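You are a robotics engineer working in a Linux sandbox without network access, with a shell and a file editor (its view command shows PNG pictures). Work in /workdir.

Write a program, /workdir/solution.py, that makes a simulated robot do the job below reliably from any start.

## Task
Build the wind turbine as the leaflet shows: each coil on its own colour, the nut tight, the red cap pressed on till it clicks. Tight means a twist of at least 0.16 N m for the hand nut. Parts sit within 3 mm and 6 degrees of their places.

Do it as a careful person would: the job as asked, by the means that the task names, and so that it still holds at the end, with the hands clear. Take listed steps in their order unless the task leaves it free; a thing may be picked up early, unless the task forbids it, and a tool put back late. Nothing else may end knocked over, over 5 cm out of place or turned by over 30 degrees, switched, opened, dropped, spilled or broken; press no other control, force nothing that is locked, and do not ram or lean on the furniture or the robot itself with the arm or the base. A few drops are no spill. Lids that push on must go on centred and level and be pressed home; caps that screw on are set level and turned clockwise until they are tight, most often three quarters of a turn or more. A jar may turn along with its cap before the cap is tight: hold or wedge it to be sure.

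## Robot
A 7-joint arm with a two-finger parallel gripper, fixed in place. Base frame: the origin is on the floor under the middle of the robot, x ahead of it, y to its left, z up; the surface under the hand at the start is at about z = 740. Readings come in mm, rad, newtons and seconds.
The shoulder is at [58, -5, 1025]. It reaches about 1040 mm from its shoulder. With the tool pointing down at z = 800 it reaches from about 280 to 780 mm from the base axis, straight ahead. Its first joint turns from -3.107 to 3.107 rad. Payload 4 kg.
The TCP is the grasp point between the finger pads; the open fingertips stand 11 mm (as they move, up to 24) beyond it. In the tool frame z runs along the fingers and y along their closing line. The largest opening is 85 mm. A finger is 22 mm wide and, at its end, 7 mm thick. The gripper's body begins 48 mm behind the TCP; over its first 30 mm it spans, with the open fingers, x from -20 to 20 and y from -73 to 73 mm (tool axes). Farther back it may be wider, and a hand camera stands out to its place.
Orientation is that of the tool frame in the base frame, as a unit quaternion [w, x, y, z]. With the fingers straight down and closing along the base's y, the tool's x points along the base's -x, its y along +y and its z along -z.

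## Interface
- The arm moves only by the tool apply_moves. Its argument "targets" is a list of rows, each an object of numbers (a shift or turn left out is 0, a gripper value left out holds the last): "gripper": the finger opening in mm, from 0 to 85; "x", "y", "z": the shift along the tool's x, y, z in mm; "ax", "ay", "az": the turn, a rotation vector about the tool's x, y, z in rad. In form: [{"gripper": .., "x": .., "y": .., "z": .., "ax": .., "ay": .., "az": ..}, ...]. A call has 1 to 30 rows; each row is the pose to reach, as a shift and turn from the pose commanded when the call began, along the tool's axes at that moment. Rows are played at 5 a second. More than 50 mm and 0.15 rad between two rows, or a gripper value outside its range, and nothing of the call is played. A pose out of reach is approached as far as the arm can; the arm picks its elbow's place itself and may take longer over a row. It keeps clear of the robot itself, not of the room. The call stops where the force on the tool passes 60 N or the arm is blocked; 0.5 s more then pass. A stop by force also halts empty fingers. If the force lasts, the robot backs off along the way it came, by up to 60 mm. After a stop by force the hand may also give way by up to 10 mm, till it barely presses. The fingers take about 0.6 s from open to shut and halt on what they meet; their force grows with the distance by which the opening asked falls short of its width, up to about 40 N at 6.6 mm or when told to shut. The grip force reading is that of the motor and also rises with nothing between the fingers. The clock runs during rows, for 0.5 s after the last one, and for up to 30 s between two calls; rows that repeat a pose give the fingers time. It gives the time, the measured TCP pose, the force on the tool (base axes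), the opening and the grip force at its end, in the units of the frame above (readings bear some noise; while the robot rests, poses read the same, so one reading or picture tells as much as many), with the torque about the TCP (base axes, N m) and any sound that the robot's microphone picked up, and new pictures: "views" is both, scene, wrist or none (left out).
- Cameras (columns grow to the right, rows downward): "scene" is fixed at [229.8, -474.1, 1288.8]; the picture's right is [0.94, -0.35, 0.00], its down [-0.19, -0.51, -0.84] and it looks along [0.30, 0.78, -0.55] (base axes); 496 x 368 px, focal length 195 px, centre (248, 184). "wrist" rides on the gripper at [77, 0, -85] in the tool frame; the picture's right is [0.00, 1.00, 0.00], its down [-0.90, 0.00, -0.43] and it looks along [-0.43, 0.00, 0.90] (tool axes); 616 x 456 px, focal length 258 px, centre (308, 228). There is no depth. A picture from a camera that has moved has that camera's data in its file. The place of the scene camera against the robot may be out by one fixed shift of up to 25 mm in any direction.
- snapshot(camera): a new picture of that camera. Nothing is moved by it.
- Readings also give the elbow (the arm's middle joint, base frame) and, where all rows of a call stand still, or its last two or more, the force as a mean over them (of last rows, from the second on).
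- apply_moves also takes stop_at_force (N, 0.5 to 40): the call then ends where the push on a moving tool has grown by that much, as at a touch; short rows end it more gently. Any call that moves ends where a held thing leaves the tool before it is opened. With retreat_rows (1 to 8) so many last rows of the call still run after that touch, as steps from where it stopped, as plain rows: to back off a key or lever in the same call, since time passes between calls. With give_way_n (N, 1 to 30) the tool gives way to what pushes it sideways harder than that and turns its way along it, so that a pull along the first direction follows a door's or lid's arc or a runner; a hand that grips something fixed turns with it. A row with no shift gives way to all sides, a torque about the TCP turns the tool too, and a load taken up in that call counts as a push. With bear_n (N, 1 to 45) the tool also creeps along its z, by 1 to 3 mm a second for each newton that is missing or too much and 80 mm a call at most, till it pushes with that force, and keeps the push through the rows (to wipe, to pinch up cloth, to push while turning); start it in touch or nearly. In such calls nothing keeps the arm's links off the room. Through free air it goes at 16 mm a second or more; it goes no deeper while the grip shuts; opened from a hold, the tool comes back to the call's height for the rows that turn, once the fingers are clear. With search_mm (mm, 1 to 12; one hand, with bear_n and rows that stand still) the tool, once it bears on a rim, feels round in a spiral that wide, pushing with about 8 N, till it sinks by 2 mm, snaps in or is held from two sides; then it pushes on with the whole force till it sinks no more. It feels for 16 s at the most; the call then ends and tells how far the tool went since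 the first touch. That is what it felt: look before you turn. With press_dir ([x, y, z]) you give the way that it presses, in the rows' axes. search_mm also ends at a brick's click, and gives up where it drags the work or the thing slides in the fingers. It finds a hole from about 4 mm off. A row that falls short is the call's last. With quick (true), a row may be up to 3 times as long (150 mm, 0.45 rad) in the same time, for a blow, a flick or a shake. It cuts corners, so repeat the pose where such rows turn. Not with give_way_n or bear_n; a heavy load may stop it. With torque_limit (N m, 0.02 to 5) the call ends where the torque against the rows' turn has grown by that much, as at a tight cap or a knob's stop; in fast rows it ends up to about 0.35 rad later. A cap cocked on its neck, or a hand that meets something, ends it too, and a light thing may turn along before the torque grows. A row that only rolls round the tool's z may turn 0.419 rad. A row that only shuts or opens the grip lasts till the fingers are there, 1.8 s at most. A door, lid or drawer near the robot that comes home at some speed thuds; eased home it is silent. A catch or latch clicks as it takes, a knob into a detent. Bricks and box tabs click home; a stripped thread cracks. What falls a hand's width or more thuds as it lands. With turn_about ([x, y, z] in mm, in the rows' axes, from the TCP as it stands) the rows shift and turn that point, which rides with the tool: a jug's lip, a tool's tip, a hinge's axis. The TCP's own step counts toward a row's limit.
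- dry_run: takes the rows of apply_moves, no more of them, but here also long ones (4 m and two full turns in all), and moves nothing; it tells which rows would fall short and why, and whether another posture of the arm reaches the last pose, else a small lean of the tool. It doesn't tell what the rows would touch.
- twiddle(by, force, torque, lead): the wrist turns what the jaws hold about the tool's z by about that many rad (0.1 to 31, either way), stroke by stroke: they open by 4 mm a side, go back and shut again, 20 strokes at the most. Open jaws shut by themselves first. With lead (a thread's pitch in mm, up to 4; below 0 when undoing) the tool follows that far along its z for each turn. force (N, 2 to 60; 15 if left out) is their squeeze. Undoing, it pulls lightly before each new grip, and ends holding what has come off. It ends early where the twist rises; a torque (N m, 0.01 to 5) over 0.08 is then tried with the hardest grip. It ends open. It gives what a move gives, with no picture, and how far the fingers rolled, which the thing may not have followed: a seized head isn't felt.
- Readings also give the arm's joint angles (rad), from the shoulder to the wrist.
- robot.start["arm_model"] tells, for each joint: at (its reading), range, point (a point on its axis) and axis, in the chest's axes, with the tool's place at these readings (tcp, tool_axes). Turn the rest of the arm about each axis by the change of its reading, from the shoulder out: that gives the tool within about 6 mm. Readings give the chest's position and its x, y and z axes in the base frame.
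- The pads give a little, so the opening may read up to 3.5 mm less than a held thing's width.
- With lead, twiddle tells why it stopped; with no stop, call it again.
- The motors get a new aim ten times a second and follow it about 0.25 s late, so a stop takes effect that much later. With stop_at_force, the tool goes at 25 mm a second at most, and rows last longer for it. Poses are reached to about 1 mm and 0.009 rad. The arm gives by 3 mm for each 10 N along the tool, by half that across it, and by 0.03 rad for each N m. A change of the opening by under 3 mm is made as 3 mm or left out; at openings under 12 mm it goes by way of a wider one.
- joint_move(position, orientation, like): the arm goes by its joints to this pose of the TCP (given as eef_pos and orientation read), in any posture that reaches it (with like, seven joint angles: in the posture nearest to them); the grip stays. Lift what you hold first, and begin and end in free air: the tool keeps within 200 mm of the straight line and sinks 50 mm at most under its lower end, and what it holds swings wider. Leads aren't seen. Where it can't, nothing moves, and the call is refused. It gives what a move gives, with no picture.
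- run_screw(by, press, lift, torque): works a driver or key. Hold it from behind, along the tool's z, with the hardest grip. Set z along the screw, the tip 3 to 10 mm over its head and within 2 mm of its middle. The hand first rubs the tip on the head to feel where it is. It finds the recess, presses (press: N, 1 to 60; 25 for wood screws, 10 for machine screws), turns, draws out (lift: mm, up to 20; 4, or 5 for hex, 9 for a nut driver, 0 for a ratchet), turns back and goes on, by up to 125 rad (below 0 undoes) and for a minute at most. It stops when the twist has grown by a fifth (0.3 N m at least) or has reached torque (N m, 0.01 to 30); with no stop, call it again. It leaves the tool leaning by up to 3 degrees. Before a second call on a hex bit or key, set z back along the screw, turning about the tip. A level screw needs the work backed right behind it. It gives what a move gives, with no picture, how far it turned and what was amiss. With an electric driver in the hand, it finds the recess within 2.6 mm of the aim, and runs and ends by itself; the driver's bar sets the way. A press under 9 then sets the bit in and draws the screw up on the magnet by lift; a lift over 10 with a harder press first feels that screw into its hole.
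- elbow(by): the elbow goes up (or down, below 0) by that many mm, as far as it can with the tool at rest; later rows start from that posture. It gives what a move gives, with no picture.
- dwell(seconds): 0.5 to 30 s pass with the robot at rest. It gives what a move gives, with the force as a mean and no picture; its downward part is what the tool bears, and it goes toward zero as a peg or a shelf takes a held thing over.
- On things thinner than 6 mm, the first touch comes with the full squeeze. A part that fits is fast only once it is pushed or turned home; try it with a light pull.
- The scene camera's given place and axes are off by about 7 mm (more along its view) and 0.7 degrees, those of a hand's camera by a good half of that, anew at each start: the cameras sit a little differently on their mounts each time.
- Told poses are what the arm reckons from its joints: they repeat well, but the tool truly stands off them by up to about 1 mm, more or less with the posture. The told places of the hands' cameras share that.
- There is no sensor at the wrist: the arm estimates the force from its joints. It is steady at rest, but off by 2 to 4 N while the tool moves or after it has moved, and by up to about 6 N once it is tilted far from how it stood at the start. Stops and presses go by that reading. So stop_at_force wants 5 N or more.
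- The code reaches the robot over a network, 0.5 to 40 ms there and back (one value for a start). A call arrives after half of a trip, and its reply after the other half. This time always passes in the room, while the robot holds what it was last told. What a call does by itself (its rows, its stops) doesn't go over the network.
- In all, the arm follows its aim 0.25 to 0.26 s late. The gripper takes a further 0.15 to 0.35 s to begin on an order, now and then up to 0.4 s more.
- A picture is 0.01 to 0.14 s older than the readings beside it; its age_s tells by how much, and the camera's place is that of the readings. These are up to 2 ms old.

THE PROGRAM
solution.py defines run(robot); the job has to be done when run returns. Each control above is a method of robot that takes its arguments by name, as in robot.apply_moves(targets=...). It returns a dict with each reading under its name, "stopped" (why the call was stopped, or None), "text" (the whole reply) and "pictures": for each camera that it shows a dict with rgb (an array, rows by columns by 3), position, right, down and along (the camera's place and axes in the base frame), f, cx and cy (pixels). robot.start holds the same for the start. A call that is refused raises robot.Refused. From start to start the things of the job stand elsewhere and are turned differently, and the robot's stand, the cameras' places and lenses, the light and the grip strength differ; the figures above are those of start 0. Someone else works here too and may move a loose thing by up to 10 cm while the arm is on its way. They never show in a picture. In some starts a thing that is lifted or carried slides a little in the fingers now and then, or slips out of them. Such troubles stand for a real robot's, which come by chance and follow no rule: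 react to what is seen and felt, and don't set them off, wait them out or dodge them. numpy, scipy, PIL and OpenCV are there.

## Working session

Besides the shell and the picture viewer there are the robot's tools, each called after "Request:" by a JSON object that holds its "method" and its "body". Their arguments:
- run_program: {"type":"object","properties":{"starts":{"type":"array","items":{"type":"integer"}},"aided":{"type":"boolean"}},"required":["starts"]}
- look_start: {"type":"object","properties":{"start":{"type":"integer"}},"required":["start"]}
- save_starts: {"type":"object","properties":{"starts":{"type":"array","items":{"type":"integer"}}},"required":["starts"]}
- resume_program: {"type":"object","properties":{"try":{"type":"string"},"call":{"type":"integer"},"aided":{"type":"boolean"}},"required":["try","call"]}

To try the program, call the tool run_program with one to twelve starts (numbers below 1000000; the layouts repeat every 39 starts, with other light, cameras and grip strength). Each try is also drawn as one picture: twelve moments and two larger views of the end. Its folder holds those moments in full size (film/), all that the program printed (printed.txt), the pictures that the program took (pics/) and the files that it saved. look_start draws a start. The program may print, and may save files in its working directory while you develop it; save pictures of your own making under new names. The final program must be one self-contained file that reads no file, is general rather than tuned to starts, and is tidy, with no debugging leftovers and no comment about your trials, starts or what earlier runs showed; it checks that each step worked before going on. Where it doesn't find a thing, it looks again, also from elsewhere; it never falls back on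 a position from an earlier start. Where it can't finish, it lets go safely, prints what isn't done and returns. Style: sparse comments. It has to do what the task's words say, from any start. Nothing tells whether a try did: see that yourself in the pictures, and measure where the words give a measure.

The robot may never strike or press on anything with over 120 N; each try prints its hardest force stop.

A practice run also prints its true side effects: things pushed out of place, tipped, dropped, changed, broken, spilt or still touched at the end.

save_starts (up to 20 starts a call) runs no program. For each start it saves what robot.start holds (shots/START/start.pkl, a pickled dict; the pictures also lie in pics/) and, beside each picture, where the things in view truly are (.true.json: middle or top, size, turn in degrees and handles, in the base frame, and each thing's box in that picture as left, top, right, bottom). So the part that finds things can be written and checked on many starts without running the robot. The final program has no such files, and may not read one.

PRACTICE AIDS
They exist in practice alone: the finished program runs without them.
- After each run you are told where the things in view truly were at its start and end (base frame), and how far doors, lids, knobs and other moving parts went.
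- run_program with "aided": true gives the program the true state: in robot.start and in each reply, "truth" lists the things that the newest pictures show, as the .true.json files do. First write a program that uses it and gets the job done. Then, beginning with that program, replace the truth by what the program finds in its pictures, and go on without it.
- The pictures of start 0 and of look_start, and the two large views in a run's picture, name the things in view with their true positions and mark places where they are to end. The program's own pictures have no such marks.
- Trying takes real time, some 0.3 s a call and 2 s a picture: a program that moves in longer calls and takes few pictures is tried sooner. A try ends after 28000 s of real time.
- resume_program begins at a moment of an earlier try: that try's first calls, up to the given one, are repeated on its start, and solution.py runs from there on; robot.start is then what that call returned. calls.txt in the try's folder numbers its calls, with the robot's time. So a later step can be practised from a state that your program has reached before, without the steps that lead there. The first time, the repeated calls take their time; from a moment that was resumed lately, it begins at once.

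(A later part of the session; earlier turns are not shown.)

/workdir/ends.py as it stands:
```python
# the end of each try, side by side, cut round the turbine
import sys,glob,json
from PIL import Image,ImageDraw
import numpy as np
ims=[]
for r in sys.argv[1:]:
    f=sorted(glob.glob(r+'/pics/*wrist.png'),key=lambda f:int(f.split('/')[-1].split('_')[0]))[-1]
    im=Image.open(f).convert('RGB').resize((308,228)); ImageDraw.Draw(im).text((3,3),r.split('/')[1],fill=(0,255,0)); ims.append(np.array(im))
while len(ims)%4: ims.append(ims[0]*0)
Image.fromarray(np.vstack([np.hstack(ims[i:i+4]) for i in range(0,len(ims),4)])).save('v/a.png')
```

Request:
{"method": "run_program", "body": {"starts": [1054,1055,1056,1057,1058,1059,1060,1061,1062,1063,1081,1091], "aided": true}}

```text
start 1054: the program ran to its end; ended at 885 s after 431 calls; force stops 0; side effects: none; picture: runs/053_start1054/film.png
truly, at the start (base frame, mm): turbine base middle [597.0, 200.0, 864.0], turned -90.0 degrees; red coil middle [415.0, 298.0, 748.0], turned -70.0 degrees; yellow coil middle [357.0, 360.0, 748.0], turned 93.0 degrees; blue coil middle [375.0, 133.0, 748.0], turned -74.0 degrees; red coil middle [475.0, 424.0, 748.0], turned 99.0 degrees; yellow coil middle [344.0, -93.0, 748.0], turned -83.0 degrees; blue coil middle [725.0, 186.0, 748.0], turned -5.0 degrees; magnet disc middle [622.0, 417.0, 753.0], turned -79.0 degrees; wind scoop middle [375.0, 12.0, 775.0], turned 106.0 degrees; wind scoop middle [598.0, -280.0, 775.0], turned -121.0 degrees; wind scoop middle [431.0, -145.0, 775.0], turned -29.0 degrees; wind scoop middle [461.0, 51.0, 775.0], turned -86.0 degrees; wind scoop middle [449.0, 204.0, 775.0], turned 163.0 degrees; wind scoop middle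 [453.0, -292.0, 775.0], turned -69.0 degrees; pegged disc middle [626.0, -33.0, 751.0], turned 47.0 degrees; cover disc middle [536.0, 690.0, 751.0], turned 97.0 degrees
truly, at the end (base frame, mm): turbine base middle [597.0, 200.0, 864.0], turned -90.0 degrees; magnet disc middle [590.0, 200.0, 793.0], turned -90.0 degrees; wind scoop middle [553.0, 166.0, 888.0], turned -150.0 degrees; wind scoop middle [602.0, 151.0, 823.0], turned -90.0 degrees; wind scoop middle [639.0, 185.0, 888.0], turned -31.0 degrees; wind scoop middle [542.0, 215.0, 823.0], turned 150.0 degrees; pegged disc middle [591.0, 201.0, 859.0], turned 30.0 degrees; cover disc middle [590.0, 200.0, 924.0], turned 30.0 degrees
The turbine is built.

start 1055: the program ran to its end; ended at 1139 s after 534 calls; force stops 0; side effects: none; picture: runs/053_start1055/film.png
truly, at the start (base frame, mm): turbine base middle [647.0, 0.0, 864.0], turned -90.0 degrees; red coil middle [421.0, 74.0, 748.0], turned 37.0 degrees; yellow coil middle [547.0, 207.0, 748.0], turned -7.0 degrees; blue coil middle [424.0, -3.0, 748.0], turned 91.0 degrees; red coil middle [439.0, 309.0, 748.0], turned -29.0 degrees; yellow coil middle [450.0, -229.0, 748.0], turned -163.0 degrees; blue coil middle [514.0, 281.0, 748.0], turned -30.0 degrees; ball bearing middle [468.0, 209.0, 746.0], turned -113.0 degrees; magnet disc middle [692.0, 236.0, 753.0], turned -79.0 degrees; wind scoop middle [439.0, -105.0, 775.0], turned -168.0 degrees; wind scoop middle [434.0, -367.0, 775.0], turned -175.0 degrees; wind scoop middle [616.0, -456.0, 775.0], turned -54.0 degrees; wind scoop middle [511.0, -149.0, 775.0], turned -86.0 degrees; wind scoop middle [515.0, -268.0, 775.0], turned -96.0 degrees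; wind scoop middle [462.0, -442.0, 775.0], turned 60.0 degrees; pegged disc middle [672.0, -251.0, 751.0], turned -50.0 degrees
truly, at the end (base frame, mm): turbine base middle [647.0, 0.0, 864.0], turned -90.0 degrees; ball bearing middle [640.0, 0.0, 942.0], turned -172.0 degrees; magnet disc middle [640.0, 0.0, 793.0], turned -90.0 degrees; wind scoop middle [629.0, 49.0, 888.0], turned 91.0 degrees; wind scoop middle [677.0, 34.0, 823.0], turned 30.0 degrees; wind scoop middle [592.0, 14.0, 823.0], turned 150.0 degrees; pegged disc middle [640.0, 0.0, 859.0], turned 150.0 degrees; cover disc middle [640.0, 1.0, 924.0], turned -90.0 degrees; hand nut middle [640.0, 0.0, 968.0], turned 34.0 degrees; rain cap middle [640.0, 0.0, 988.0], turned -89.0 degrees
The turbine is built.

start 1056: the program ran to its end; ended at 974 s after 463 calls; force stops 0; side effects: none; picture: runs/053_start1056/film.png
truly, at the start (base frame, mm): turbine base middle [597.0, 150.0, 864.0], turned -90.0 degrees; red coil middle [365.0, 389.0, 748.0], turned 159.0 degrees; yellow coil middle [381.0, 308.0, 748.0], turned -52.0 degrees; blue coil middle [461.0, 226.0, 748.0], turned -79.0 degrees; red coil middle [431.0, 406.0, 748.0], turned -162.0 degrees; yellow coil middle [441.0, 105.0, 748.0], turned 20.0 degrees; blue coil middle [459.0, 302.0, 748.0], turned -79.0 degrees; ball bearing middle [348.0, 118.0, 746.0], turned 131.0 degrees; magnet disc middle [605.0, 360.0, 753.0], turned -73.0 degrees; wind scoop middle [375.0, 10.0, 775.0], turned -43.0 degrees; wind scoop middle [390.0, -92.0, 775.0], turned -78.0 degrees; wind scoop middle [437.0, -227.0, 775.0], turned 171.0 degrees; wind scoop middle [455.0, 24.0, 775.0], turned -105.0 degrees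; wind scoop middle [459.0, -130.0, 775.0], turned -92.0 degrees; wind scoop middle [547.0, -262.0, 775.0], turned -162.0 degrees; pegged disc middle [609.0, -93.0, 751.0], turned -34.0 degrees
truly, at the end (base frame, mm): turbine base middle [597.0, 150.0, 864.0], turned -90.0 degrees; magnet disc middle [591.0, 150.0, 793.0], turned -89.0 degrees; wind scoop middle [542.0, 165.0, 823.0], turned 151.0 degrees; wind scoop middle [554.0, 116.0, 888.0], turned -150.0 degrees; wind scoop middle [602.0, 101.0, 823.0], turned -89.0 degrees; pegged disc middle [591.0, 150.0, 859.0], turned 30.0 degrees; cover disc middle [590.0, 150.0, 924.0], turned 30.0 degrees
The turbine is built.

start 1057: the program ran to its end; ended at 3296 s after 1269 calls; force stops 0; side effects: wind collar on the floor; picture: runs/053_start1057/film.png
truly, at the start (base frame, mm): turbine base middle [697.0, 50.0, 864.0], turned -90.0 degrees; red coil middle [599.0, 252.0, 748.0], turned -1.0 degrees; yellow coil middle [517.0, 82.0, 748.0], turned -154.0 degrees; blue coil middle [572.0, -69.0, 748.0], turned -177.0 degrees; red coil middle [462.0, 351.0, 748.0], turned 9.0 degrees; yellow coil middle [484.0, 201.0, 748.0], turned 10.0 degrees; blue coil middle [538.0, 312.0, 748.0], turned -116.0 degrees; ball bearing middle [553.0, 198.0, 746.0], turned -48.0 degrees; magnet disc middle [742.0, 259.0, 753.0], turned -73.0 degrees; wind scoop middle [471.0, -79.0, 775.0], turned 109.0 degrees; wind scoop middle [843.0, -390.0, 775.0], turned 135.0 degrees; wind scoop middle [465.0, -211.0, 775.0], turned -136.0 degrees; wind scoop middle [560.0, -245.0, 775.0], turned 174.0 degrees; wind scoop middle [472.0, -346.0, 775.0], turned 128.0 degrees; wind scoop middle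 [681.0, -408.0, 775.0], turned 9.0 degrees; pegged disc middle [732.0, -158.0, 751.0], turned 7.0 degrees
truly, at the end (base frame, mm): turbine base middle [697.0, 50.0, 864.0], turned -90.0 degrees; blue coil middle [662.0, 2.0, 766.0], turned -156.0 degrees; ball bearing middle [690.0, 50.0, 942.0], turned -4.0 degrees; magnet disc middle [690.0, 50.0, 793.0], turned -88.0 degrees; wind scoop middle [738.0, 37.0, 888.0], turned -30.0 degrees; wind scoop middle [702.0, 2.0, 823.0], turned -88.0 degrees; wind scoop middle [654.0, 16.0, 888.0], turned -148.0 degrees; wind scoop middle [641.0, 64.0, 823.0], turned 152.0 degrees; pegged disc middle [690.0, 51.0, 859.0], turned 31.0 degrees; cover disc middle [689.0, 50.0, 924.0], turned 31.0 degrees; hand nut middle [667.0, -323.0, 747.0], turned -19.0 degrees; rain cap middle [556.0, -171.0, 750.0], turned 135.0 degrees
Not done: stopped, since no bush was found; not built in: 1 x bush, 1 x nut, 1 x cap

start 1058: the program ran to its end; ended at 1110 s after 520 calls; force stops 0; side effects: none; picture: runs/053_start1058/film.png
truly, at the start (base frame, mm): turbine base middle [672.0, 172.0, 864.0], turned -85.0 degrees; red coil middle [509.0, 471.0, 748.0], turned -141.0 degrees; yellow coil middle [513.0, 203.0, 748.0], turned -139.0 degrees; blue coil middle [437.0, 187.0, 748.0], turned 85.0 degrees; red coil middle [520.0, 321.0, 748.0], turned 124.0 degrees; yellow coil middle [423.0, 103.0, 748.0], turned -122.0 degrees; blue coil middle [532.0, 392.0, 748.0], turned 173.0 degrees; ball bearing middle [429.0, 293.0, 746.0], turned -8.0 degrees; magnet disc middle [693.0, 412.0, 753.0], turned 177.0 degrees; wind scoop middle [449.0, 19.0, 775.0], turned -82.0 degrees; wind scoop middle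 [429.0, -105.0, 775.0], turned 159.0 degrees; wind scoop middle [591.0, -131.0, 775.0], turned -124.0 degrees; wind scoop middle [522.0, -32.0, 775.0], turned -121.0 degrees; wind scoop middle [600.0, -253.0, 775.0], turned -48.0 degrees; wind scoop middle [853.0, -214.0, 775.0], turned 141.0 degrees; pegged disc middle [729.0, -48.0, 751.0], turned 176.0 degrees
truly, at the end (base frame, mm): turbine base middle [672.0, 172.0, 864.0], turned -85.0 degrees; magnet disc middle [665.0, 172.0, 793.0], turned 155.0 degrees; wind scoop middle [650.0, 219.0, 888.0], turned 96.0 degrees; wind scoop middle [698.0, 209.0, 823.0], turned 35.0 degrees; wind scoop middle [616.0, 181.0, 823.0], turned 155.0 degrees; pegged disc middle [665.0, 171.0, 859.0], turned 155.0 degrees; cover disc middle [665.0, 172.0, 924.0], turned -85.0 degrees; ball bearing middle [665.0, 171.0, 942.0], turned -119.0 degrees; brass collar middle [665.0, 171.0, 954.0], turned -100.0 degrees; hand nut middle [665.0, 171.0, 968.0], turned -147.0 degrees; rain cap middle [665.0, 171.0, 988.0], turned -130.0 degrees
The turbine is built.

start 1059: the program ran to its end; ended at 1237 s after 584 calls; force stops 0; side effects: none; picture: runs/053_start1059/film.png
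truly, at the start (base frame, mm): turbine base middle [727.0, 31.0, 864.0], turned -92.0 degrees; red coil middle [472.0, 357.0, 748.0], turned 106.0 degrees; yellow coil middle [572.0, 27.0, 748.0], turned 26.0 degrees; blue coil middle [502.0, 68.0, 748.0], turned -10.0 degrees; red coil middle [534.0, 310.0, 748.0], turned -167.0 degrees; yellow coil middle [489.0, 5.0, 748.0], turned -88.0 degrees; blue coil middle [504.0, 150.0, 748.0], turned 17.0 degrees; ball bearing middle [811.0, 404.0, 746.0], turned -139.0 degrees; magnet disc middle [705.0, 260.0, 753.0], turned -73.0 degrees; wind scoop middle [445.0, -114.0, 775.0], turned 147.0 degrees; wind scoop middle [474.0, -238.0, 775.0], turned -31.0 degrees; wind scoop middle [679.0, -369.0, 775.0], turned 71.0 degrees; wind scoop middle [536.0, -72.0, 775.0], turned -138.0 degrees; wind scoop middle [562.0, -206.0, 775.0], turned -108.0 degrees; wind scoop middle [574.0, -431.0, 775.0], turned 73.0 degrees; pegged disc middle [697.0, -171.0, 751.0], turned 180.0 degrees
truly, at the end (base frame, mm): turbine base middle [700.0, 47.0, 864.0], turned -91.0 degrees; magnet disc middle [692.0, 47.0, 793.0], turned -91.0 degrees; wind scoop middle [656.0, 14.0, 888.0], turned -151.0 degrees; wind scoop middle [703.0, -2.0, 823.0], turned -90.0 degrees; wind scoop middle [645.0, 62.0, 823.0], turned 149.0 degrees; pegged disc middle [693.0, 48.0, 859.0], turned 149.0 degrees; cover disc middle [693.0, 47.0, 924.0], turned 149.0 degrees
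The turbine is built.

start 1060: the program ran to its end; ended at 905 s after 434 calls; force stops 0; side effects: none; picture: runs/053_start1060/film.png
truly, at the start (base frame, mm): turbine base middle [597.0, 100.0, 864.0], turned -90.0 degrees; red coil middle [420.0, 88.0, 748.0], turned 49.0 degrees; yellow coil middle [422.0, -126.0, 748.0], turned 9.0 degrees; blue coil middle [419.0, 410.0, 748.0], turned -140.0 degrees; red coil middle [402.0, 208.0, 748.0], turned -27.0 degrees; yellow coil middle [352.0, 79.0, 748.0], turned 10.0 degrees; blue coil middle [389.0, 273.0, 748.0], turned 170.0 degrees; ball bearing middle [365.0, 337.0, 746.0], turned -2.0 degrees; magnet disc middle [619.0, 318.0, 753.0], turned -68.0 degrees; wind scoop middle [380.0, -62.0, 775.0], turned 5.0 degrees; wind scoop middle [387.0, -218.0, 775.0], turned 30.0 degrees; wind scoop middle [762.0, -329.0, 775.0], turned -74.0 degrees; wind scoop middle [461.0, -49.0, 775.0], turned -86.0 degrees; wind scoop middle [408.0, -337.0, 775.0], turned 146.0 degrees; wind scoop middle [584.0, -369.0, 775.0], turned 71.0 degrees; pegged disc middle [610.0, -110.0, 751.0], turned -50.0 degrees
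truly, at the end (base frame, mm): turbine base middle [597.0, 100.0, 864.0], turned -90.0 degrees; ball bearing middle [590.0, 100.0, 942.0], turned -82.0 degrees; magnet disc middle [590.0, 101.0, 793.0], turned -90.0 degrees; wind scoop middle [579.0, 150.0, 888.0], turned 90.0 degrees; wind scoop middle [553.0, 66.0, 888.0], turned -150.0 degrees; wind scoop middle [542.0, 116.0, 823.0], turned 150.0 degrees; pegged disc middle [590.0, 101.0, 859.0], turned 150.0 degrees; cover disc middle [590.0, 101.0, 924.0], turned -90.0 degrees; hand nut middle [590.0, 100.0, 968.0], turned -178.0 degrees; rain cap middle [590.0, 100.0, 988.0], turned -77.0 degrees
The turbine is built.

start 1061: the program ran to its end; ended at 1024 s after 488 calls; force stops 0; side effects: none; picture: runs/053_start1061/film.png
truly, at the start (base frame, mm): turbine base middle [725.0, 182.0, 864.0], turned -180.0 degrees; red coil middle [459.0, 315.0, 748.0], turned 133.0 degrees; yellow coil middle [469.0, 453.0, 748.0], turned 62.0 degrees; blue coil middle [542.0, 95.0, 748.0], turned -89.0 degrees; red coil middle [572.0, 288.0, 748.0], turned -99.0 degrees; yellow coil middle [480.0, 101.0, 748.0], turned 106.0 degrees; blue coil middle [598.0, 489.0, 748.0], turned 31.0 degrees; ball bearing middle [550.0, 402.0, 746.0], turned 0.0 degrees; magnet disc middle [748.0, 421.0, 753.0], turned -91.0 degrees; wind scoop middle [518.0, 186.0, 775.0], turned -130.0 degrees; wind scoop middle [568.0, -264.0, 775.0], turned 100.0 degrees; wind scoop middle [506.0, -147.0, 775.0], turned -91.0 degrees; wind scoop middle [565.0, 9.0, 775.0], turned -86.0 degrees; wind scoop middle [567.0, -90.0, 775.0], turned -100.0 degrees; wind scoop middle [501.0, 10.0, 775.0], turned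 -88.0 degrees; pegged disc middle [725.0, -54.0, 751.0], turned -49.0 degrees
truly, at the end (base frame, mm): turbine base middle [669.0, 166.0, 864.0], turned -178.0 degrees; magnet disc middle [669.0, 172.0, 793.0], turned -177.0 degrees; wind scoop middle [621.0, 158.0, 823.0], turned -176.0 degrees; wind scoop middle [705.0, 137.0, 823.0], turned -57.0 degrees; wind scoop middle [658.0, 123.0, 888.0], turned -117.0 degrees; pegged disc middle [670.0, 172.0, 859.0], turned -57.0 degrees; cover disc middle [670.0, 173.0, 924.0], turned -57.0 degrees; ball bearing middle [669.0, 172.0, 942.0], turned -161.0 degrees; hand nut middle [669.0, 173.0, 968.0], turned -114.0 degrees; rain cap middle [669.0, 173.0, 988.0], turned 129.0 degrees
The turbine is built.

start 1062: the program ran to its end; ended at 1158 s after 552 calls; force stops 0; side effects: none; picture: runs/053_start1062/film.png
truly, at the start (base frame, mm): turbine base middle [647.0, 0.0, 864.0], turned -90.0 degrees; red coil middle [429.0, 165.0, 748.0], turned 80.0 degrees; yellow coil middle [497.0, -81.0, 748.0], turned 176.0 degrees; blue coil middle [430.0, -11.0, 748.0], turned -81.0 degrees; red coil middle [467.0, 95.0, 748.0], turned -22.0 degrees; yellow coil middle [454.0, -304.0, 748.0], turned 9.0 degrees; blue coil middle [497.0, 172.0, 748.0], turned -57.0 degrees; ball bearing middle [471.0, 297.0, 746.0], turned -100.0 degrees; magnet disc middle [659.0, 235.0, 753.0], turned -72.0 degrees; wind scoop middle [413.0, -114.0, 775.0], turned -81.0 degrees; wind scoop middle [623.0, -439.0, 775.0], turned -147.0 degrees; wind scoop middle [456.0, -401.0, 775.0], turned -98.0 degrees; wind scoop middle [424.0, -212.0, 775.0], turned 58.0 degrees; wind scoop middle [494.0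, -232.0, 775.0], turned -94.0 degrees; wind scoop middle [550.0, -398.0, 775.0], turned 88.0 degrees; pegged disc middle [660.0, -225.0, 751.0], turned -30.0 degrees
truly, at the end (base frame, mm): turbine base middle [647.0, 0.0, 864.0], turned -90.0 degrees; magnet disc middle [640.0, -1.0, 793.0], turned -90.0 degrees; wind scoop middle [689.0, -15.0, 888.0], turned -30.0 degrees; wind scoop middle [603.0, -35.0, 888.0], turned -150.0 degrees; wind scoop middle [652.0, -50.0, 823.0], turned -90.0 degrees; wind scoop middle [593.0, 14.0, 823.0], turned 150.0 degrees; pegged disc middle [640.0, 0.0, 859.0], turned 30.0 degrees; cover disc middle [640.0, 0.0, 924.0], turned -90.0 degrees; ball bearing middle [640.0, 0.0, 942.0], turned 5.0 degrees; brass collar middle [639.0, 0.0, 954.0], turned -156.0 degrees; hand nut middle [640.0, 0.0, 968.0], turned 52.0 degrees; rain cap middle [640.0, 0.0, 988.0], turned -18.0 degrees
The turbine is built.

start 1063: the program ran to its end; ended at 1399 s after 643 calls; force stops 0; side effects: none; picture: runs/053_start1063/film.png
truly, at the start (base frame, mm): turbine base middle [547.0, 150.0, 864.0], turned -90.0 degrees; red coil middle [398.0, 531.0, 748.0], turned -107.0 degrees; yellow coil middle [382.0, 299.0, 748.0], turned -82.0 degrees; blue coil middle [354.0, 371.0, 748.0], turned -81.0 degrees; red coil middle [317.0, 230.0, 748.0], turned -61.0 degrees; yellow coil middle [366.0, 123.0, 748.0], turned -77.0 degrees; blue coil middle [296.0, 310.0, 748.0], turned -135.0 degrees; ball bearing middle [415.0, -7.0, 746.0], turned -10.0 degrees; magnet disc middle [569.0, 371.0, 753.0], turned -60.0 degrees; wind scoop middle [327.0, 11.0, 775.0], turned 143.0 degrees; wind scoop middle [318.0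, -170.0, 775.0], turned -176.0 degrees; wind scoop middle [408.0, -309.0, 775.0], turned 98.0 degrees; wind scoop middle [329.0, -98.0, 775.0], turned 47.0 degrees; wind scoop middle [408.0, -77.0, 775.0], turned -92.0 degrees; wind scoop middle [415.0, -191.0, 775.0], turned -94.0 degrees; pegged disc middle [568.0, -95.0, 751.0], turned -33.0 degrees
truly, at the end (base frame, mm): turbine base middle [570.0, 98.0, 864.0], turned -87.0 degrees; magnet disc middle [564.0, 96.0, 793.0], turned -84.0 degrees; wind scoop middle [613.0, 88.0, 888.0], turned -24.0 degrees; wind scoop middle [531.0, 60.0, 888.0], turned -143.0 degrees; wind scoop middle [514.0, 107.0, 823.0], turned 156.0 degrees; wind scoop middle [580.0, 49.0, 823.0], turned -84.0 degrees; pegged disc middle [564.0, 98.0, 859.0], turned 36.0 degrees; cover disc middle [564.0, 97.0, 924.0], turned 36.0 degrees; ball bearing middle [564.0, 97.0, 942.0], turned -62.0 degrees; hand nut middle [563.0, 97.0, 968.0], turned 0.0 degrees; rain cap middle [563.0, 97.0, 988.0], turned -148.0 degrees
The turbine is built.

start 1081: the program ran to its end; ended at 1135 s after 533 calls; force stops 0; side effects: none; picture: runs/053_start1081/film.png
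truly, at the start (base frame, mm): turbine base middle [597.0, 0.0, 864.0], turned -90.0 degrees; red coil middle [400.0, 333.0, 748.0], turned 118.0 degrees; yellow coil middle [382.0, 7.0, 748.0], turned 145.0 degrees; blue coil middle [452.0, -3.0, 748.0], turned -20.0 degrees; red coil middle [361.0, 84.0, 748.0], turned -85.0 degrees; yellow coil middle [447.0, 64.0, 748.0], turned -161.0 degrees; blue coil middle [405.0, 245.0, 748.0], turned -36.0 degrees; ball bearing middle [448.0, -72.0, 746.0], turned 54.0 degrees; magnet disc middle [594.0, 232.0, 753.0], turned -80.0 degrees; wind scoop middle [374.0, -90.0, 775.0], turned 67.0 degrees; wind scoop middle [434.0, -244.0, 775.0], turned 46.0 degrees; wind scoop middle [383.0, -428.0, 775.0], turned -54.0 degrees; wind scoop middle [461.0, -149.0, 775.0], turned -86.0 degrees; wind scoop middle [591.0, -436.0, 775.0], turned -135.0 degrees; wind scoop middle [496.0, -408.0, 775.0], turned 119.0 degrees; pegged disc middle [610.0, -210.0, 751.0], turned -50.0 degrees
truly, at the end (base frame, mm): turbine base middle [597.0, 0.0, 864.0], turned -90.0 degrees; magnet disc middle [590.0, 0.0, 793.0], turned -90.0 degrees; wind scoop middle [601.0, -49.0, 823.0], turned -90.0 degrees; wind scoop middle [639.0, -15.0, 888.0], turned -30.0 degrees; wind scoop middle [554.0, -34.0, 888.0], turned -151.0 degrees; wind scoop middle [542.0, 15.0, 823.0], turned 151.0 degrees; pegged disc middle [590.0, 0.0, 859.0], turned 150.0 degrees; cover disc middle [591.0, 1.0, 924.0], turned -91.0 degrees; ball bearing middle [590.0, 0.0, 942.0], turned 141.0 degrees; hand nut middle [590.0, 0.0, 968.0], turned -35.0 degrees; rain cap middle [590.0, 0.0, 988.0], turned -77.0 degrees
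The turbine is built.

start 1091: the program ran to its end; ended at 1157 s after 536 calls; force stops 0; side effects: none; picture: runs/053_start1091/film.png
truly, at the start (base frame, mm): turbine base middle [578.0, 96.0, 864.0], turned -90.0 degrees; red coil middle [410.0, 60.0, 748.0], turned 49.0 degrees; yellow coil middle [412.0, 138.0, 748.0], turned -71.0 degrees; blue coil middle [282.0, 168.0, 748.0], turned 53.0 degrees; red coil middle [328.0, 245.0, 748.0], turned 130.0 degrees; yellow coil middle [321.0, 57.0, 748.0], turned 170.0 degrees; blue coil middle [379.0, 398.0, 748.0], turned -22.0 degrees; ball bearing middle [346.0, 123.0, 746.0], turned 136.0 degrees; magnet disc middle [590.0, 347.0, 753.0], turned -85.0 degrees; wind scoop middle [303.0, -17.0, 775.0], turned -109.0 degrees; wind scoop middle [335.0, -162.0, 775.0], turned 126.0 degrees; wind scoop middle [508.0, -186.0, 775.0], turned -85.0 degrees; wind scoop middle [512.0, -86.0, 775.0], turned -137.0 degrees; wind scoop middle [408.0, -114.0, 775.0], turned -84.0 degrees; wind scoop middle [646.0, -85.0, 775.0], turned 45.0 degrees; pegged disc middle [722.0, -307.0, 751.0], turned -21.0 degrees
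truly, at the end (base frame, mm): turbine base middle [578.0, 96.0, 864.0], turned -90.0 degrees; ball bearing middle [572.0, 97.0, 942.0], turned -174.0 degrees; magnet disc middle [572.0, 96.0, 793.0], turned -89.0 degrees; wind scoop middle [621.0, 82.0, 888.0], turned -29.0 degrees; wind scoop middle [584.0, 48.0, 823.0], turned -89.0 degrees; wind scoop middle [535.0, 61.0, 888.0], turned -149.0 degrees; pegged disc middle [572.0, 96.0, 859.0], turned 31.0 degrees; cover disc middle [572.0, 96.0, 924.0], turned -89.0 degrees; hand nut middle [571.0, 96.0, 968.0], turned -127.0 degrees; rain cap middle [571.0, 96.0, 988.0], turned 144.0 degrees
The turbine is built.
```

```bash
cd /workdir; cat ev3.sh; ./ev3.sh runs/053* | cut -c1-200 | awk '{c[$1]++} 1' | head -120
```

```text
#!/bin/bash
# only the notable events
for r in "$@"; do echo "== $r $(cat $r/printed.txt)"; grep -E "TROUBLE|DOUBT|HEARD|PULL|SURVEY missing \{'|Error|ingers|down +(-?[4-9]|[1-9][0-9])\.|reach|plan .* inf" $r/log.txt | sed -E 's/stopped in row/row/; s/; the commanded.*//; s/ [0-9]+s ([0-9]+r)\]/]/; s/(down [0-9.]+) .*/\1/; s/ \| strokes.*torque asked.*/ tight/; s/ \| strokes.*//; s/(DOUBT [a-z ]+).*/\1/; s/TROUBLE /!/' | cut -c1-70 | tr '\n' ' '; echo; done
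== runs/053_start1054 The turbine is built.
[351] plan nut 0 inf None [379]    down 8.19 [401] ingers rolled: 0.017 tight [425] HEARD snap 
== runs/053_start1055 The turbine is built.
[122] DOUBT red coil  [122] !something has been moved  [338] !the cover disc did not come up  [436] plan nut 0 inf None [465]    down 8.96 [487] ingers rolled: 0.017 tight [491] plan cap 0 inf None [5
== runs/053_start1056 The turbine is built.
[218]    down 7.95 [325] HEARD thud [325] !row 9: the held thing left the tool [404]    down 8.28 [424] ingers rolled: 3.997 [427] ingers rolled: 1.815 tight [443]    down 9.63 [456] HEARD snap 
== runs/053_start1057 Not done: stopped, since no bush was found; not built in: 1 x bush, 1 x nut, 1 x cap
[258] plan scoop 0 inf None [290] plan scoop 0 inf None [366] HEARD thud [366] !row 9: the held thing left the tool [367] HEARD thud, thud [388] SURVEY missing {'bush': 1} [430] !no bush was found  [4
== runs/053_start1058 The turbine is built.
[47] !the yellow coil did not come up  [328] plan scoop 0 inf None [345] !the scoop is not in its place  [474]    down 8.94 [496] ingers rolled: 0.017 tight [514] HEARD snap 
== runs/053_start1059 The turbine is built.
[37] PULL [-29.97  -1.41  -0.  ] [48] !the base is not where it was slid to  [69] PULL [-79.77  -6.06  -0.  ] [87] !the yellow coil did not come up  [195] HEARD thud [195] !row 7: the held thing left 
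== runs/053_start1060 The turbine is built.
[274] plan scoop 0 inf None [373]    down 8.98 [410] ingers rolled: 0.017 tight [428] HEARD snap 
== runs/053_start1061 The turbine is built.
[60] !the yellow coil did not come up  [193] PULL [-57.72 -16.37  -0.  ] [222] plan magnet disc 0 inf None [441]    down 8.66 [458] ingers rolled: 0.035 tight [482] HEARD snap 
== runs/053_start1062 The turbine is built.
[164] !the magnet disc did not come up  [383] !the bush did not come up  [446] plan nut 0 inf None [475]    down 25.09 [483]    down 8.37 [505] ingers rolled: 0.0 tight [509] plan cap 0 inf None [546]
== runs/053_start1063 The turbine is built.
[22] !the pictures of the base do not agree  [223] HEARD thud [223] !row 5: the held thing left the tool [258] SURVEY missing {'scoop': 1} [336]    down 9.75 [344]    down 9.73 [352]    down 8.85 [360
== runs/053_start1081 The turbine is built.
[161] !the magnet disc did not come up  [347] HEARD thud [347] !row 8: the held thing left the tool [444] plan nut 0 inf None [473]    down 9.52 [503] ingers rolled: 0.017 tight [527] HEARD snap 
== runs/053_start1091 The turbine is built.
[45] !the yellow coil did not come up  [86] !the yellow coil did not come up  [150] DOUBT scoop  [150] !something has been moved  [491]    down 7.93 [511] ingers rolled: 0.035 tight [531] HEARD snap 
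```

```bash
cd /workdir && n=$(grep -n "before bush" runs/053_start1057/log.txt | head -1 | cut -d: -f1); sed -n "$n,+45p" runs/053_start1057/log.txt | cut -c1-200; grep "found bush" runs/053_start1057/log.txt | head -3
```

```text
[357 681s 849r] CHECKPOINT before bush
[357 681s 849r] plan bush 0 8.6 [0, 0]
[357 681s 849r] travel 19 rows to [477.96  17.16 848.79   2.84  -0.  ]
[359 687s 852r]    pic [-0.28, 0.41, 0.16, 0.09, 0.06, -0.11] q [ 0.3  0.6  0.   1.7 -0.   0.8  0. ] F [-1.8  0.3 -0.1]
[359 687s 853r]    sight bush [1.02, 0.33, 0.0, 0.0, 0.0, 0.0] 0.85 64
[361 689s 854r]    pic [-0.15, 0.01, -0.25, 0.07, 0.07, -0.15] q [0.3 0.7 0.  1.7 0.  0.7 0. ] F [-1.5  1.   2.1]
[361 689s 854r]    sight bush [-0.05, -0.17, 0.0, 0.0, 0.0, 0.0] 0.85 128
[363 693s 857r]    grip 22.1 21.8 [-1.4  1.1  0.4]
[364 694s 858r]    pic [0.19, 0.24, -0.4, 0.03, 0.08, -0.12] q [0.3 0.8 0.  1.7 0.  0.6 0. ] F [-1.4  1.2  0.5]
[364 694s 858r]    taken [-0.43, 0.43, -0.07, 0.0, -0.0, -0.0] 0.77 44
[364 694s 858r]    lift 108.0 [0. 0. 0.]
[365 696s 860r] travel 15 rows to [ 630.62    4.56 1034.96  -33.55   -0.  ]
[366 698s 862r] HEARD thud
[366 698s 862r] SHORT stopped in row 9: the held thing left the tool; the commanded pose is now the measured one
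[366 698s 862r] TROUBLE stopped in row 9: the held thing left the tool; the commanded pose is now the measured one 
[367 701s 863r] HEARD thud, thud
[367 701s 864r] travel 16 rows to [ 495.72  -51.88 1040.52   51.88  -25.  ]
[369 706s 866r]    pic [-0.73, 0.17, 1.15, -0.11, 0.13, 0.06] q [-1.   0.3  0.2  1.6 -0.5  1.1  1.4] F [0.5 1.3 0.4]
[369 706s 866r] travel 6 rows to [ 376.88  -35.71 1040.52   35.71  -25.  ]
[371 708s 868r]    pic [-0.41, 0.35, 0.14, -0.06, 0.18, 0.03] q [-0.8 -0.   0.1  2.  -0.4  0.9  1.1] F [ 0.4 -0.5  0.6]
[371 708s 868r] travel 8 rows to [ 306.65    3.74 1040.52   -3.74  -25.  ]
[373 712s 870r]    pic [0.51, -0.37, 0.17, 0.13, -0.02, -0.1] q [-0.3 -0.3 -0.3  2.2 -0.1  0.8  0.1] F [1.5 2.2 0.4]
[373 712s 870r] travel 9 rows to [ 414.77   42.46 1040.52  -42.46  -25.  ]
[375 716s 873r]    pic [0.56, -0.01, 0.58, -0.0, 0.06, -0.17] q [ 0.1  0.2 -1.1  1.8  0.7  1.1 -1.4] F [-0.2  0.5  1.1]
[376 720s 875r] travel 8 rows to [ 603.35   59.52 1040.52  -59.52  -25.  ]
[378 723s 877r]    pic [0.39, 0.2, -0.33, 0.1, -0.0, -0.32] q [ 1.2  0.6 -0.1  1.1  0.5  1.3 -1.4] F [ 1.   0.1 -0.6]
[378 723s 877r] travel 11 rows to [ 626.1    26.57 1040.52  -26.57  -25.  ]
[380 726s 879r]    pic [-0.27, -0.44, 0.36, 0.14, -0.07, -0.35] q [ 0.5  0.5 -0.1  1.3  0.3  1.  -0.7] F [ 1.   0.5 -0.4]
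[380 726s 879r] travel 8 rows to [ 560.36    2.05 1040.52   -2.05  -25.  ]
[382 729s 881r]    pic [-1.06, -0.58, 0.64, 0.11, -0.03, -0.25] q [-0.   0.3 -0.1  1.6  0.1  0.8 -0.1] F [0.3 1.7 0.1]
[382 729s 881r] travel 7 rows to [ 601.66  -21.45 1040.52   21.45  -25.  ]
[384 732s 882r]    pic [-1.0, -0.37, 0.96, -0.02, -0.17, -0.15] q [-0.6  0.4 -0.1  1.4 -0.2  0.9  0.5] F [0.7 0.7 0.1]
[384 732s 883r] travel 5 rows to [ 682.42  -34.85 1040.52   34.85  -25.  ]
[386 734s 884r]    pic [-1.73, -0.09, 1.47, -0.04, -0.07, -0.13] q [-0.8  0.7 -0.2  1.  -0.2  1.1  0.8] F [-0.4  0.1  0. ]
[386 734s 884r]    track cover disc [0.41, -0.72, 0.56, 0.0, 0.0, -0.33] 0.75 225
[386 734s 884r] travel 14 rows to [ 560.61    5.04 1040.32   -5.04  -22.  ]
[388 738s 887r]    pic [-0.46, -0.57, 0.28, -0.09, -0.12, -0.24] q [ 0.1  0.4 -0.1  1.5  0.1  0.9 -0.2] F [-0.5 -0.7  0.1]
[388 738s 887r]    track cover disc [-0.04, 0.22, 0.44, 0.0, 0.0, -0.01] 1.0 104
[388 738s 892r] SURVEY missing {'bush': 1}
[388 738s 892r]    found cap [ 555.27 -170.69  740.52] -0.0 0.98
[388 738s 892r]    found nut [ 666.86 -323.46  740.52] -0.0 0.82
[388 738s 892r]    placed bush [1.12, 1.27, 0.08, 0.0, 0.0, 0.0] 0.3 37
[388 738s 931r] SUSPECT bush [626.41 131.46 929.55] 90
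[388 738s 931r] travel 22 rows to [ 611.75   14.82 1034.55  133.25   15.  ]
[390 774s 949r]    pic [0.39, -0.18, -0.15, -0.11, 0.19, -0.21] q [ 0.1  0.7 -0.5  1.   0.6  1.4  2. ] F [ 0.4 -0.7 -0.6]
[391 776s 950r] travel 10 rows to [ 576.32   10.65 1034.55   72.42    5.  ]
[37 86s 179r]    found bush [516.68 141.06 740.52] -0.0 0.85
```

```bash
cd /workdir && ./ev3.sh runs/053_start1059 runs/053_start1063 runs/053_start1055 runs/053_start1062; grep -c "plan nut 0 inf" runs/051_start1042/log.txt runs/052_start1042/log.txt; grep -H SPUN runs/053*/log.txt; awk -F'[][ ]' '$2>=296 && $2<=420' runs/053_start1063/log.txt | grep -v " pic \|found\|travel\|SHORT\|sight" | cut -c1-150 | head -70
```

```text
== runs/053_start1059 The turbine is built.
[37] PULL [-29.97  -1.41  -0.  ] [48] !the base is not where it was slid to  [69] PULL [-79.77  -6.06  -0.  ] [87] !the yellow coil did not come up  [195] HEARD thud [195] !row 7: the held thing left the tool [418] plan scoop 0 inf None [502] plan nut 0 inf None [532]    down 9.33 [554] ingers rolled: 0.017 tight [578] HEARD snap 
== runs/053_start1063 The turbine is built.
[22] !the pictures of the base do not agree  [223] HEARD thud [223] !row 5: the held thing left the tool [258] SURVEY missing {'scoop': 1} [336]    down 9.75 [344]    down 9.73 [352]    down 8.85 [360]    down 10.43 [368]    down 10.35 [371] !the pegged disc did not go down  [505] HEARD thud [505] !row 3: the held thing left the tool [581]    down 8.88 [611] ingers rolled: 0.035 tight [637] HEARD snap 
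== runs/053_start1055 The turbine is built.
[122] DOUBT red coil  [122] !something has been moved  [338] !the cover disc did not come up  [436] plan nut 0 inf None [465]    down 8.96 [487] ingers rolled: 0.017 tight [491] plan cap 0 inf None [528] HEARD snap 
== runs/053_start1062 The turbine is built.
[164] !the magnet disc did not come up  [383] !the bush did not come up  [446] plan nut 0 inf None [475]    down 25.09 [483]    down 8.37 [505] ingers rolled: 0.0 tight [509] plan cap 0 inf None [546] HEARD snap 
runs/051_start1042/log.txt:1
runs/052_start1042/log.txt:1
[298 626s 812r]    track magnet disc [0.15, 0.24, -0.16, 0.0, 0.0, 0.05] 0.94 137
[298 626s 812r]    hold [-0.0, -0.07, -0.01, -0.0, 0.0, 0.0] 0.92 66 6.3 
[298 626s 812r] CHECKPOINT over the seat of scoop
[300 629s 817r]    down -0.02 [ 1.1 -0.1  1.4] [0.65, -0.06, -0.07, 0.02, 0.12, -0.15]
[301 630s 821r]    hold [-0.0, -0.01, -0.08, -0.0, -0.0, -0.0] 0.85 66 6.3 
[304 633s 827r]    placed scoop [0.21, -0.35, -0.25, 0.0, 0.0, 0.46] 0.98 73
[304 633s 827r] CHECKPOINT before scoop
[304 633s 829r] plan scoop 0 9.5 [0, 0]
[311 649s 838r]    grip 6.0 33.8 [0.7 0.6 0.4]
[312 650s 839r]    taken [-0.15, -0.58, 0.03, -0.0, 0.0, -0.16] 0.81 54
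[312 650s 839r]    lift 86.23369411082885 [0. 0. 0.]
[315 658s 848r]    track magnet disc [-0.21, 0.6, 0.16, 0.0, 0.0, 0.2] 0.89 82
[315 658s 850r]    hold [0.0, -0.05, 0.18, 0.0, 0.0, 0.0] 0.82 54 6.0 
[315 658s 850r] CHECKPOINT over the seat of scoop
[317 662s 854r]    down -0.64 [0.1 0.5 0.3] [0.39, -0.33, -0.66, -0.06, 0.03, -0.07]
[318 663s 858r]    hold [0.0, -0.05, 0.55, 0.0, 0.0, 0.0] 0.78 54 6.0 
[321 666s 864r]    placed scoop [-0.08, -0.37, 0.39, 0.0, 0.0, -0.12] 0.76 107
[321 666s 864r] CHECKPOINT before pegged disc
[321 666s 864r] plan pegged disc 0 14.5 [35, 35]
[323 671s 867r]    track magnet disc [0.46, -0.94, 0.22, 0.0, 0.0, 0.04] 0.95 82
[329 687s 879r]    grip 26.1 34.1 [0.6 0.1 0.9]
[330 688s 881r]    taken [-0.35, 0.14, -0.32, 0.13, 0.0, 0.19] 0.83 125
[330 688s 881r]    lift 223.41944857151537 [0. 0. 0.]
[333 697s 892r]    track magnet disc [0.01, -0.18, 0.07, 0.0, 0.0, -0.07] 0.9 40
[333 697s 893r]    hold [2.95, -0.46, 2.15, 0.26, -0.85, -0.18] 0.61 144 25.5 SLID
[333 697s 893r] CHECKPOINT over the seat of pegged disc
[336 707s 951r]    down 9.75 [ 0.3 -0.2  0.2] [0.34, 0.96, 9.74, -0.02, -0.03, -0.02]
[337 707s 957r]    hold [-0.06, -0.09, -0.09, -0.0, 0.0, -0.0] 0.49 144 25.5 
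[339 710s 970r]    track magnet disc [-0.22, 0.79, -0.44, 0.0, 0.0, -0.08] 0.95 31
[339 710s 970r]    hold [-0.06, -0.08, -0.09, 0.0, 0.0, 0.0] 0.48 144 25.5 
[339 710s 970r] CHECKPOINT over the seat of pegged disc
[342 730s 1085r]    bear 8 {'search_mm': 3.5} [562.84 102.77 896.84] [5.1 2.8 6.3] 1.0]]
[344 732s 1095r]    down 9.73 [ 0.9 -2.2  0.6] [0.03, 0.73, 9.64, -0.73, -0.25, -1.46]
[345 732s 1101r]    hold [-0.13, -0.07, -0.87, 0.15, 0.57, -0.09] 0.54 135 25.5 
[347 734s 1110r]    track magnet disc [0.08, -0.15, -0.13, 0.0, 0.0, -0.11] 0.87 32
[347 734s 1111r]    hold [-0.46, -0.14, -0.65, 0.0, 0.0, 0.0] 0.39 141 25.5 
[347 734s 1111r] CHECKPOINT over the seat of pegged disc
[350 755s 1257r]    bear 8 {'search_mm': 3.5} [562.99 103.22 895.89] [ 2.7 -0.9  4.7] 
[352 757s 1273r]    down 8.85 [ 2.4 -0.9 -0.1] [-0.02, 1.33, 8.82, -0.25, -0.39, -2.95]
[353 757s 1283r]    hold [-0.97, -0.16, -1.41, 0.0, 0.0, 0.0] 0.46 135 25.2 
[355 760s 1304r]    track magnet disc [0.04, -0.03, -0.09, 0.0, 0.0, 1.2] 0.91 30
[355 760s 1305r]    hold [-0.94, -0.15, -1.38, -0.0, 0.0, -0.0] 0.51 135 25.2 SLID
[355 760s 1305r] CHECKPOINT over the seat of pegged disc
[358 768s 1370r]    bear 8 {'search_mm': 3.5} [563.28 102.1  895.72] [ 0.1 -0.8  0.3] 1.0]] | stopped in row 6: it sank and bears again, or is held fr
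[360 770s 1387r]    down 10.43 [ 0.  -0.8  0.1] [0.62, 0.24, 10.52, 0.73, 0.6, 0.96]
[361 771s 1396r]    hold [-0.36, 0.17, -0.03, -0.08, -1.03, 0.05] 0.52 144 25.2 
[363 773s 1413r]    track magnet disc [0.23, -0.05, 0.13, 0.0, 0.0, 1.25] 0.99 29
[363 773s 1414r]    hold [-0.36, 0.15, -0.02, -0.08, -1.02, 0.06] 0.51 144 25.2 
[363 773s 1414r] CHECKPOINT over the seat of pegged disc
[366 785s 1513r]    bear 8 {'search_mm': 3.5} [563.72 103.36 895.53] [-0.9 -1.3 -0.1] topped in row 6: it sank and bears again, or is held from two si
[368 787s 1528r]    down 10.35 [-1.1 -1.7 -0.2] [0.33, 1.64, 10.19, -1.09, 0.05, -0.2]
[369 787s 1534r]    hold [-0.33, 0.0, -0.47, -0.0, 0.0, -0.0] 0.38 135 25.2 
[371 795s 1562r] TROUBLE the pegged disc did not go down 
[373 800s 1572r]    hold [-0.02, 0.13, -0.49, 0.05, 0.75, -0.02] 0.69 135 25.2 
[373 800s 1572r] CHECKPOINT over the seat of pegged disc
[375 803s 1575r]    down 0.13 [ 1.1 -1.2 -0.6] [0.36, 0.53, 0.11, -0.12, -0.16, -0.16]
[376 804s 1577r]    hold [-0.25, 0.14, -0.37, -0.0, 0.0, -0.0] 0.69 135 25.2 
[379 808s 1581r]    placed pegged disc [0.3, 0.43, 0.09, 0.0, 0.0, -0.0] 0.65 146
[396 840s 1611r]    track magnet disc [-0.32, -0.14, 0.34, 0.0, 0.0, 0.02] 0.92 417
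[398 845s 1615r]    track magnet disc [0.36, 0.21, -0.07, 0.0, 0.0, 0.01] 0.99 186
[398 845s 1616r]    placed scoop [-0.89, -0.27, 0.14, 0.0, 0.0, -1.38] 0.81 137
[398 845s 1616r]    placed scoop [0.23, -0.61, 0.08, 0.0, 0.0, 0.36] 0.91 142
[398 845s 1616r]    placed scoop [0.74, 0.42, -0.01, 0.0, 0.0, 0.23] 0.92 83
[410 879s 1675r]    stray pegged disc free 0.94 [528.41 323.99 751.82] 0 -> 0.94 [528.36 323.92 751.9 ] 0 787
[410 879s 1675r] SURVEY missing {}
[410 879s 1675r] CHECKPOINT before pegged disc
[410 879s 1675r] plan pegged disc 0 13.2 [35, 35]
[412 907s 1692r]    track magnet disc [-0.17, -0.63, -0.22, 0.0, 0.0, -0.17] 0.97 74
[418 922s 1706r]    grip 26.1 34.1 [ 0.  -2.5 -0.1]
[419 922s 1707r]    taken [0.37, -0.37, -0.26, 0.01, -0.0, 0.01] 0.9 141
```

```bash
cd /workdir && python3 ends.py runs/053* >/dev/null 2>&1; ls -la v/a.png
```

```text
-rw-r--r-- 1 agent agent 1254979 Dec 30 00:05 v/a.png
```

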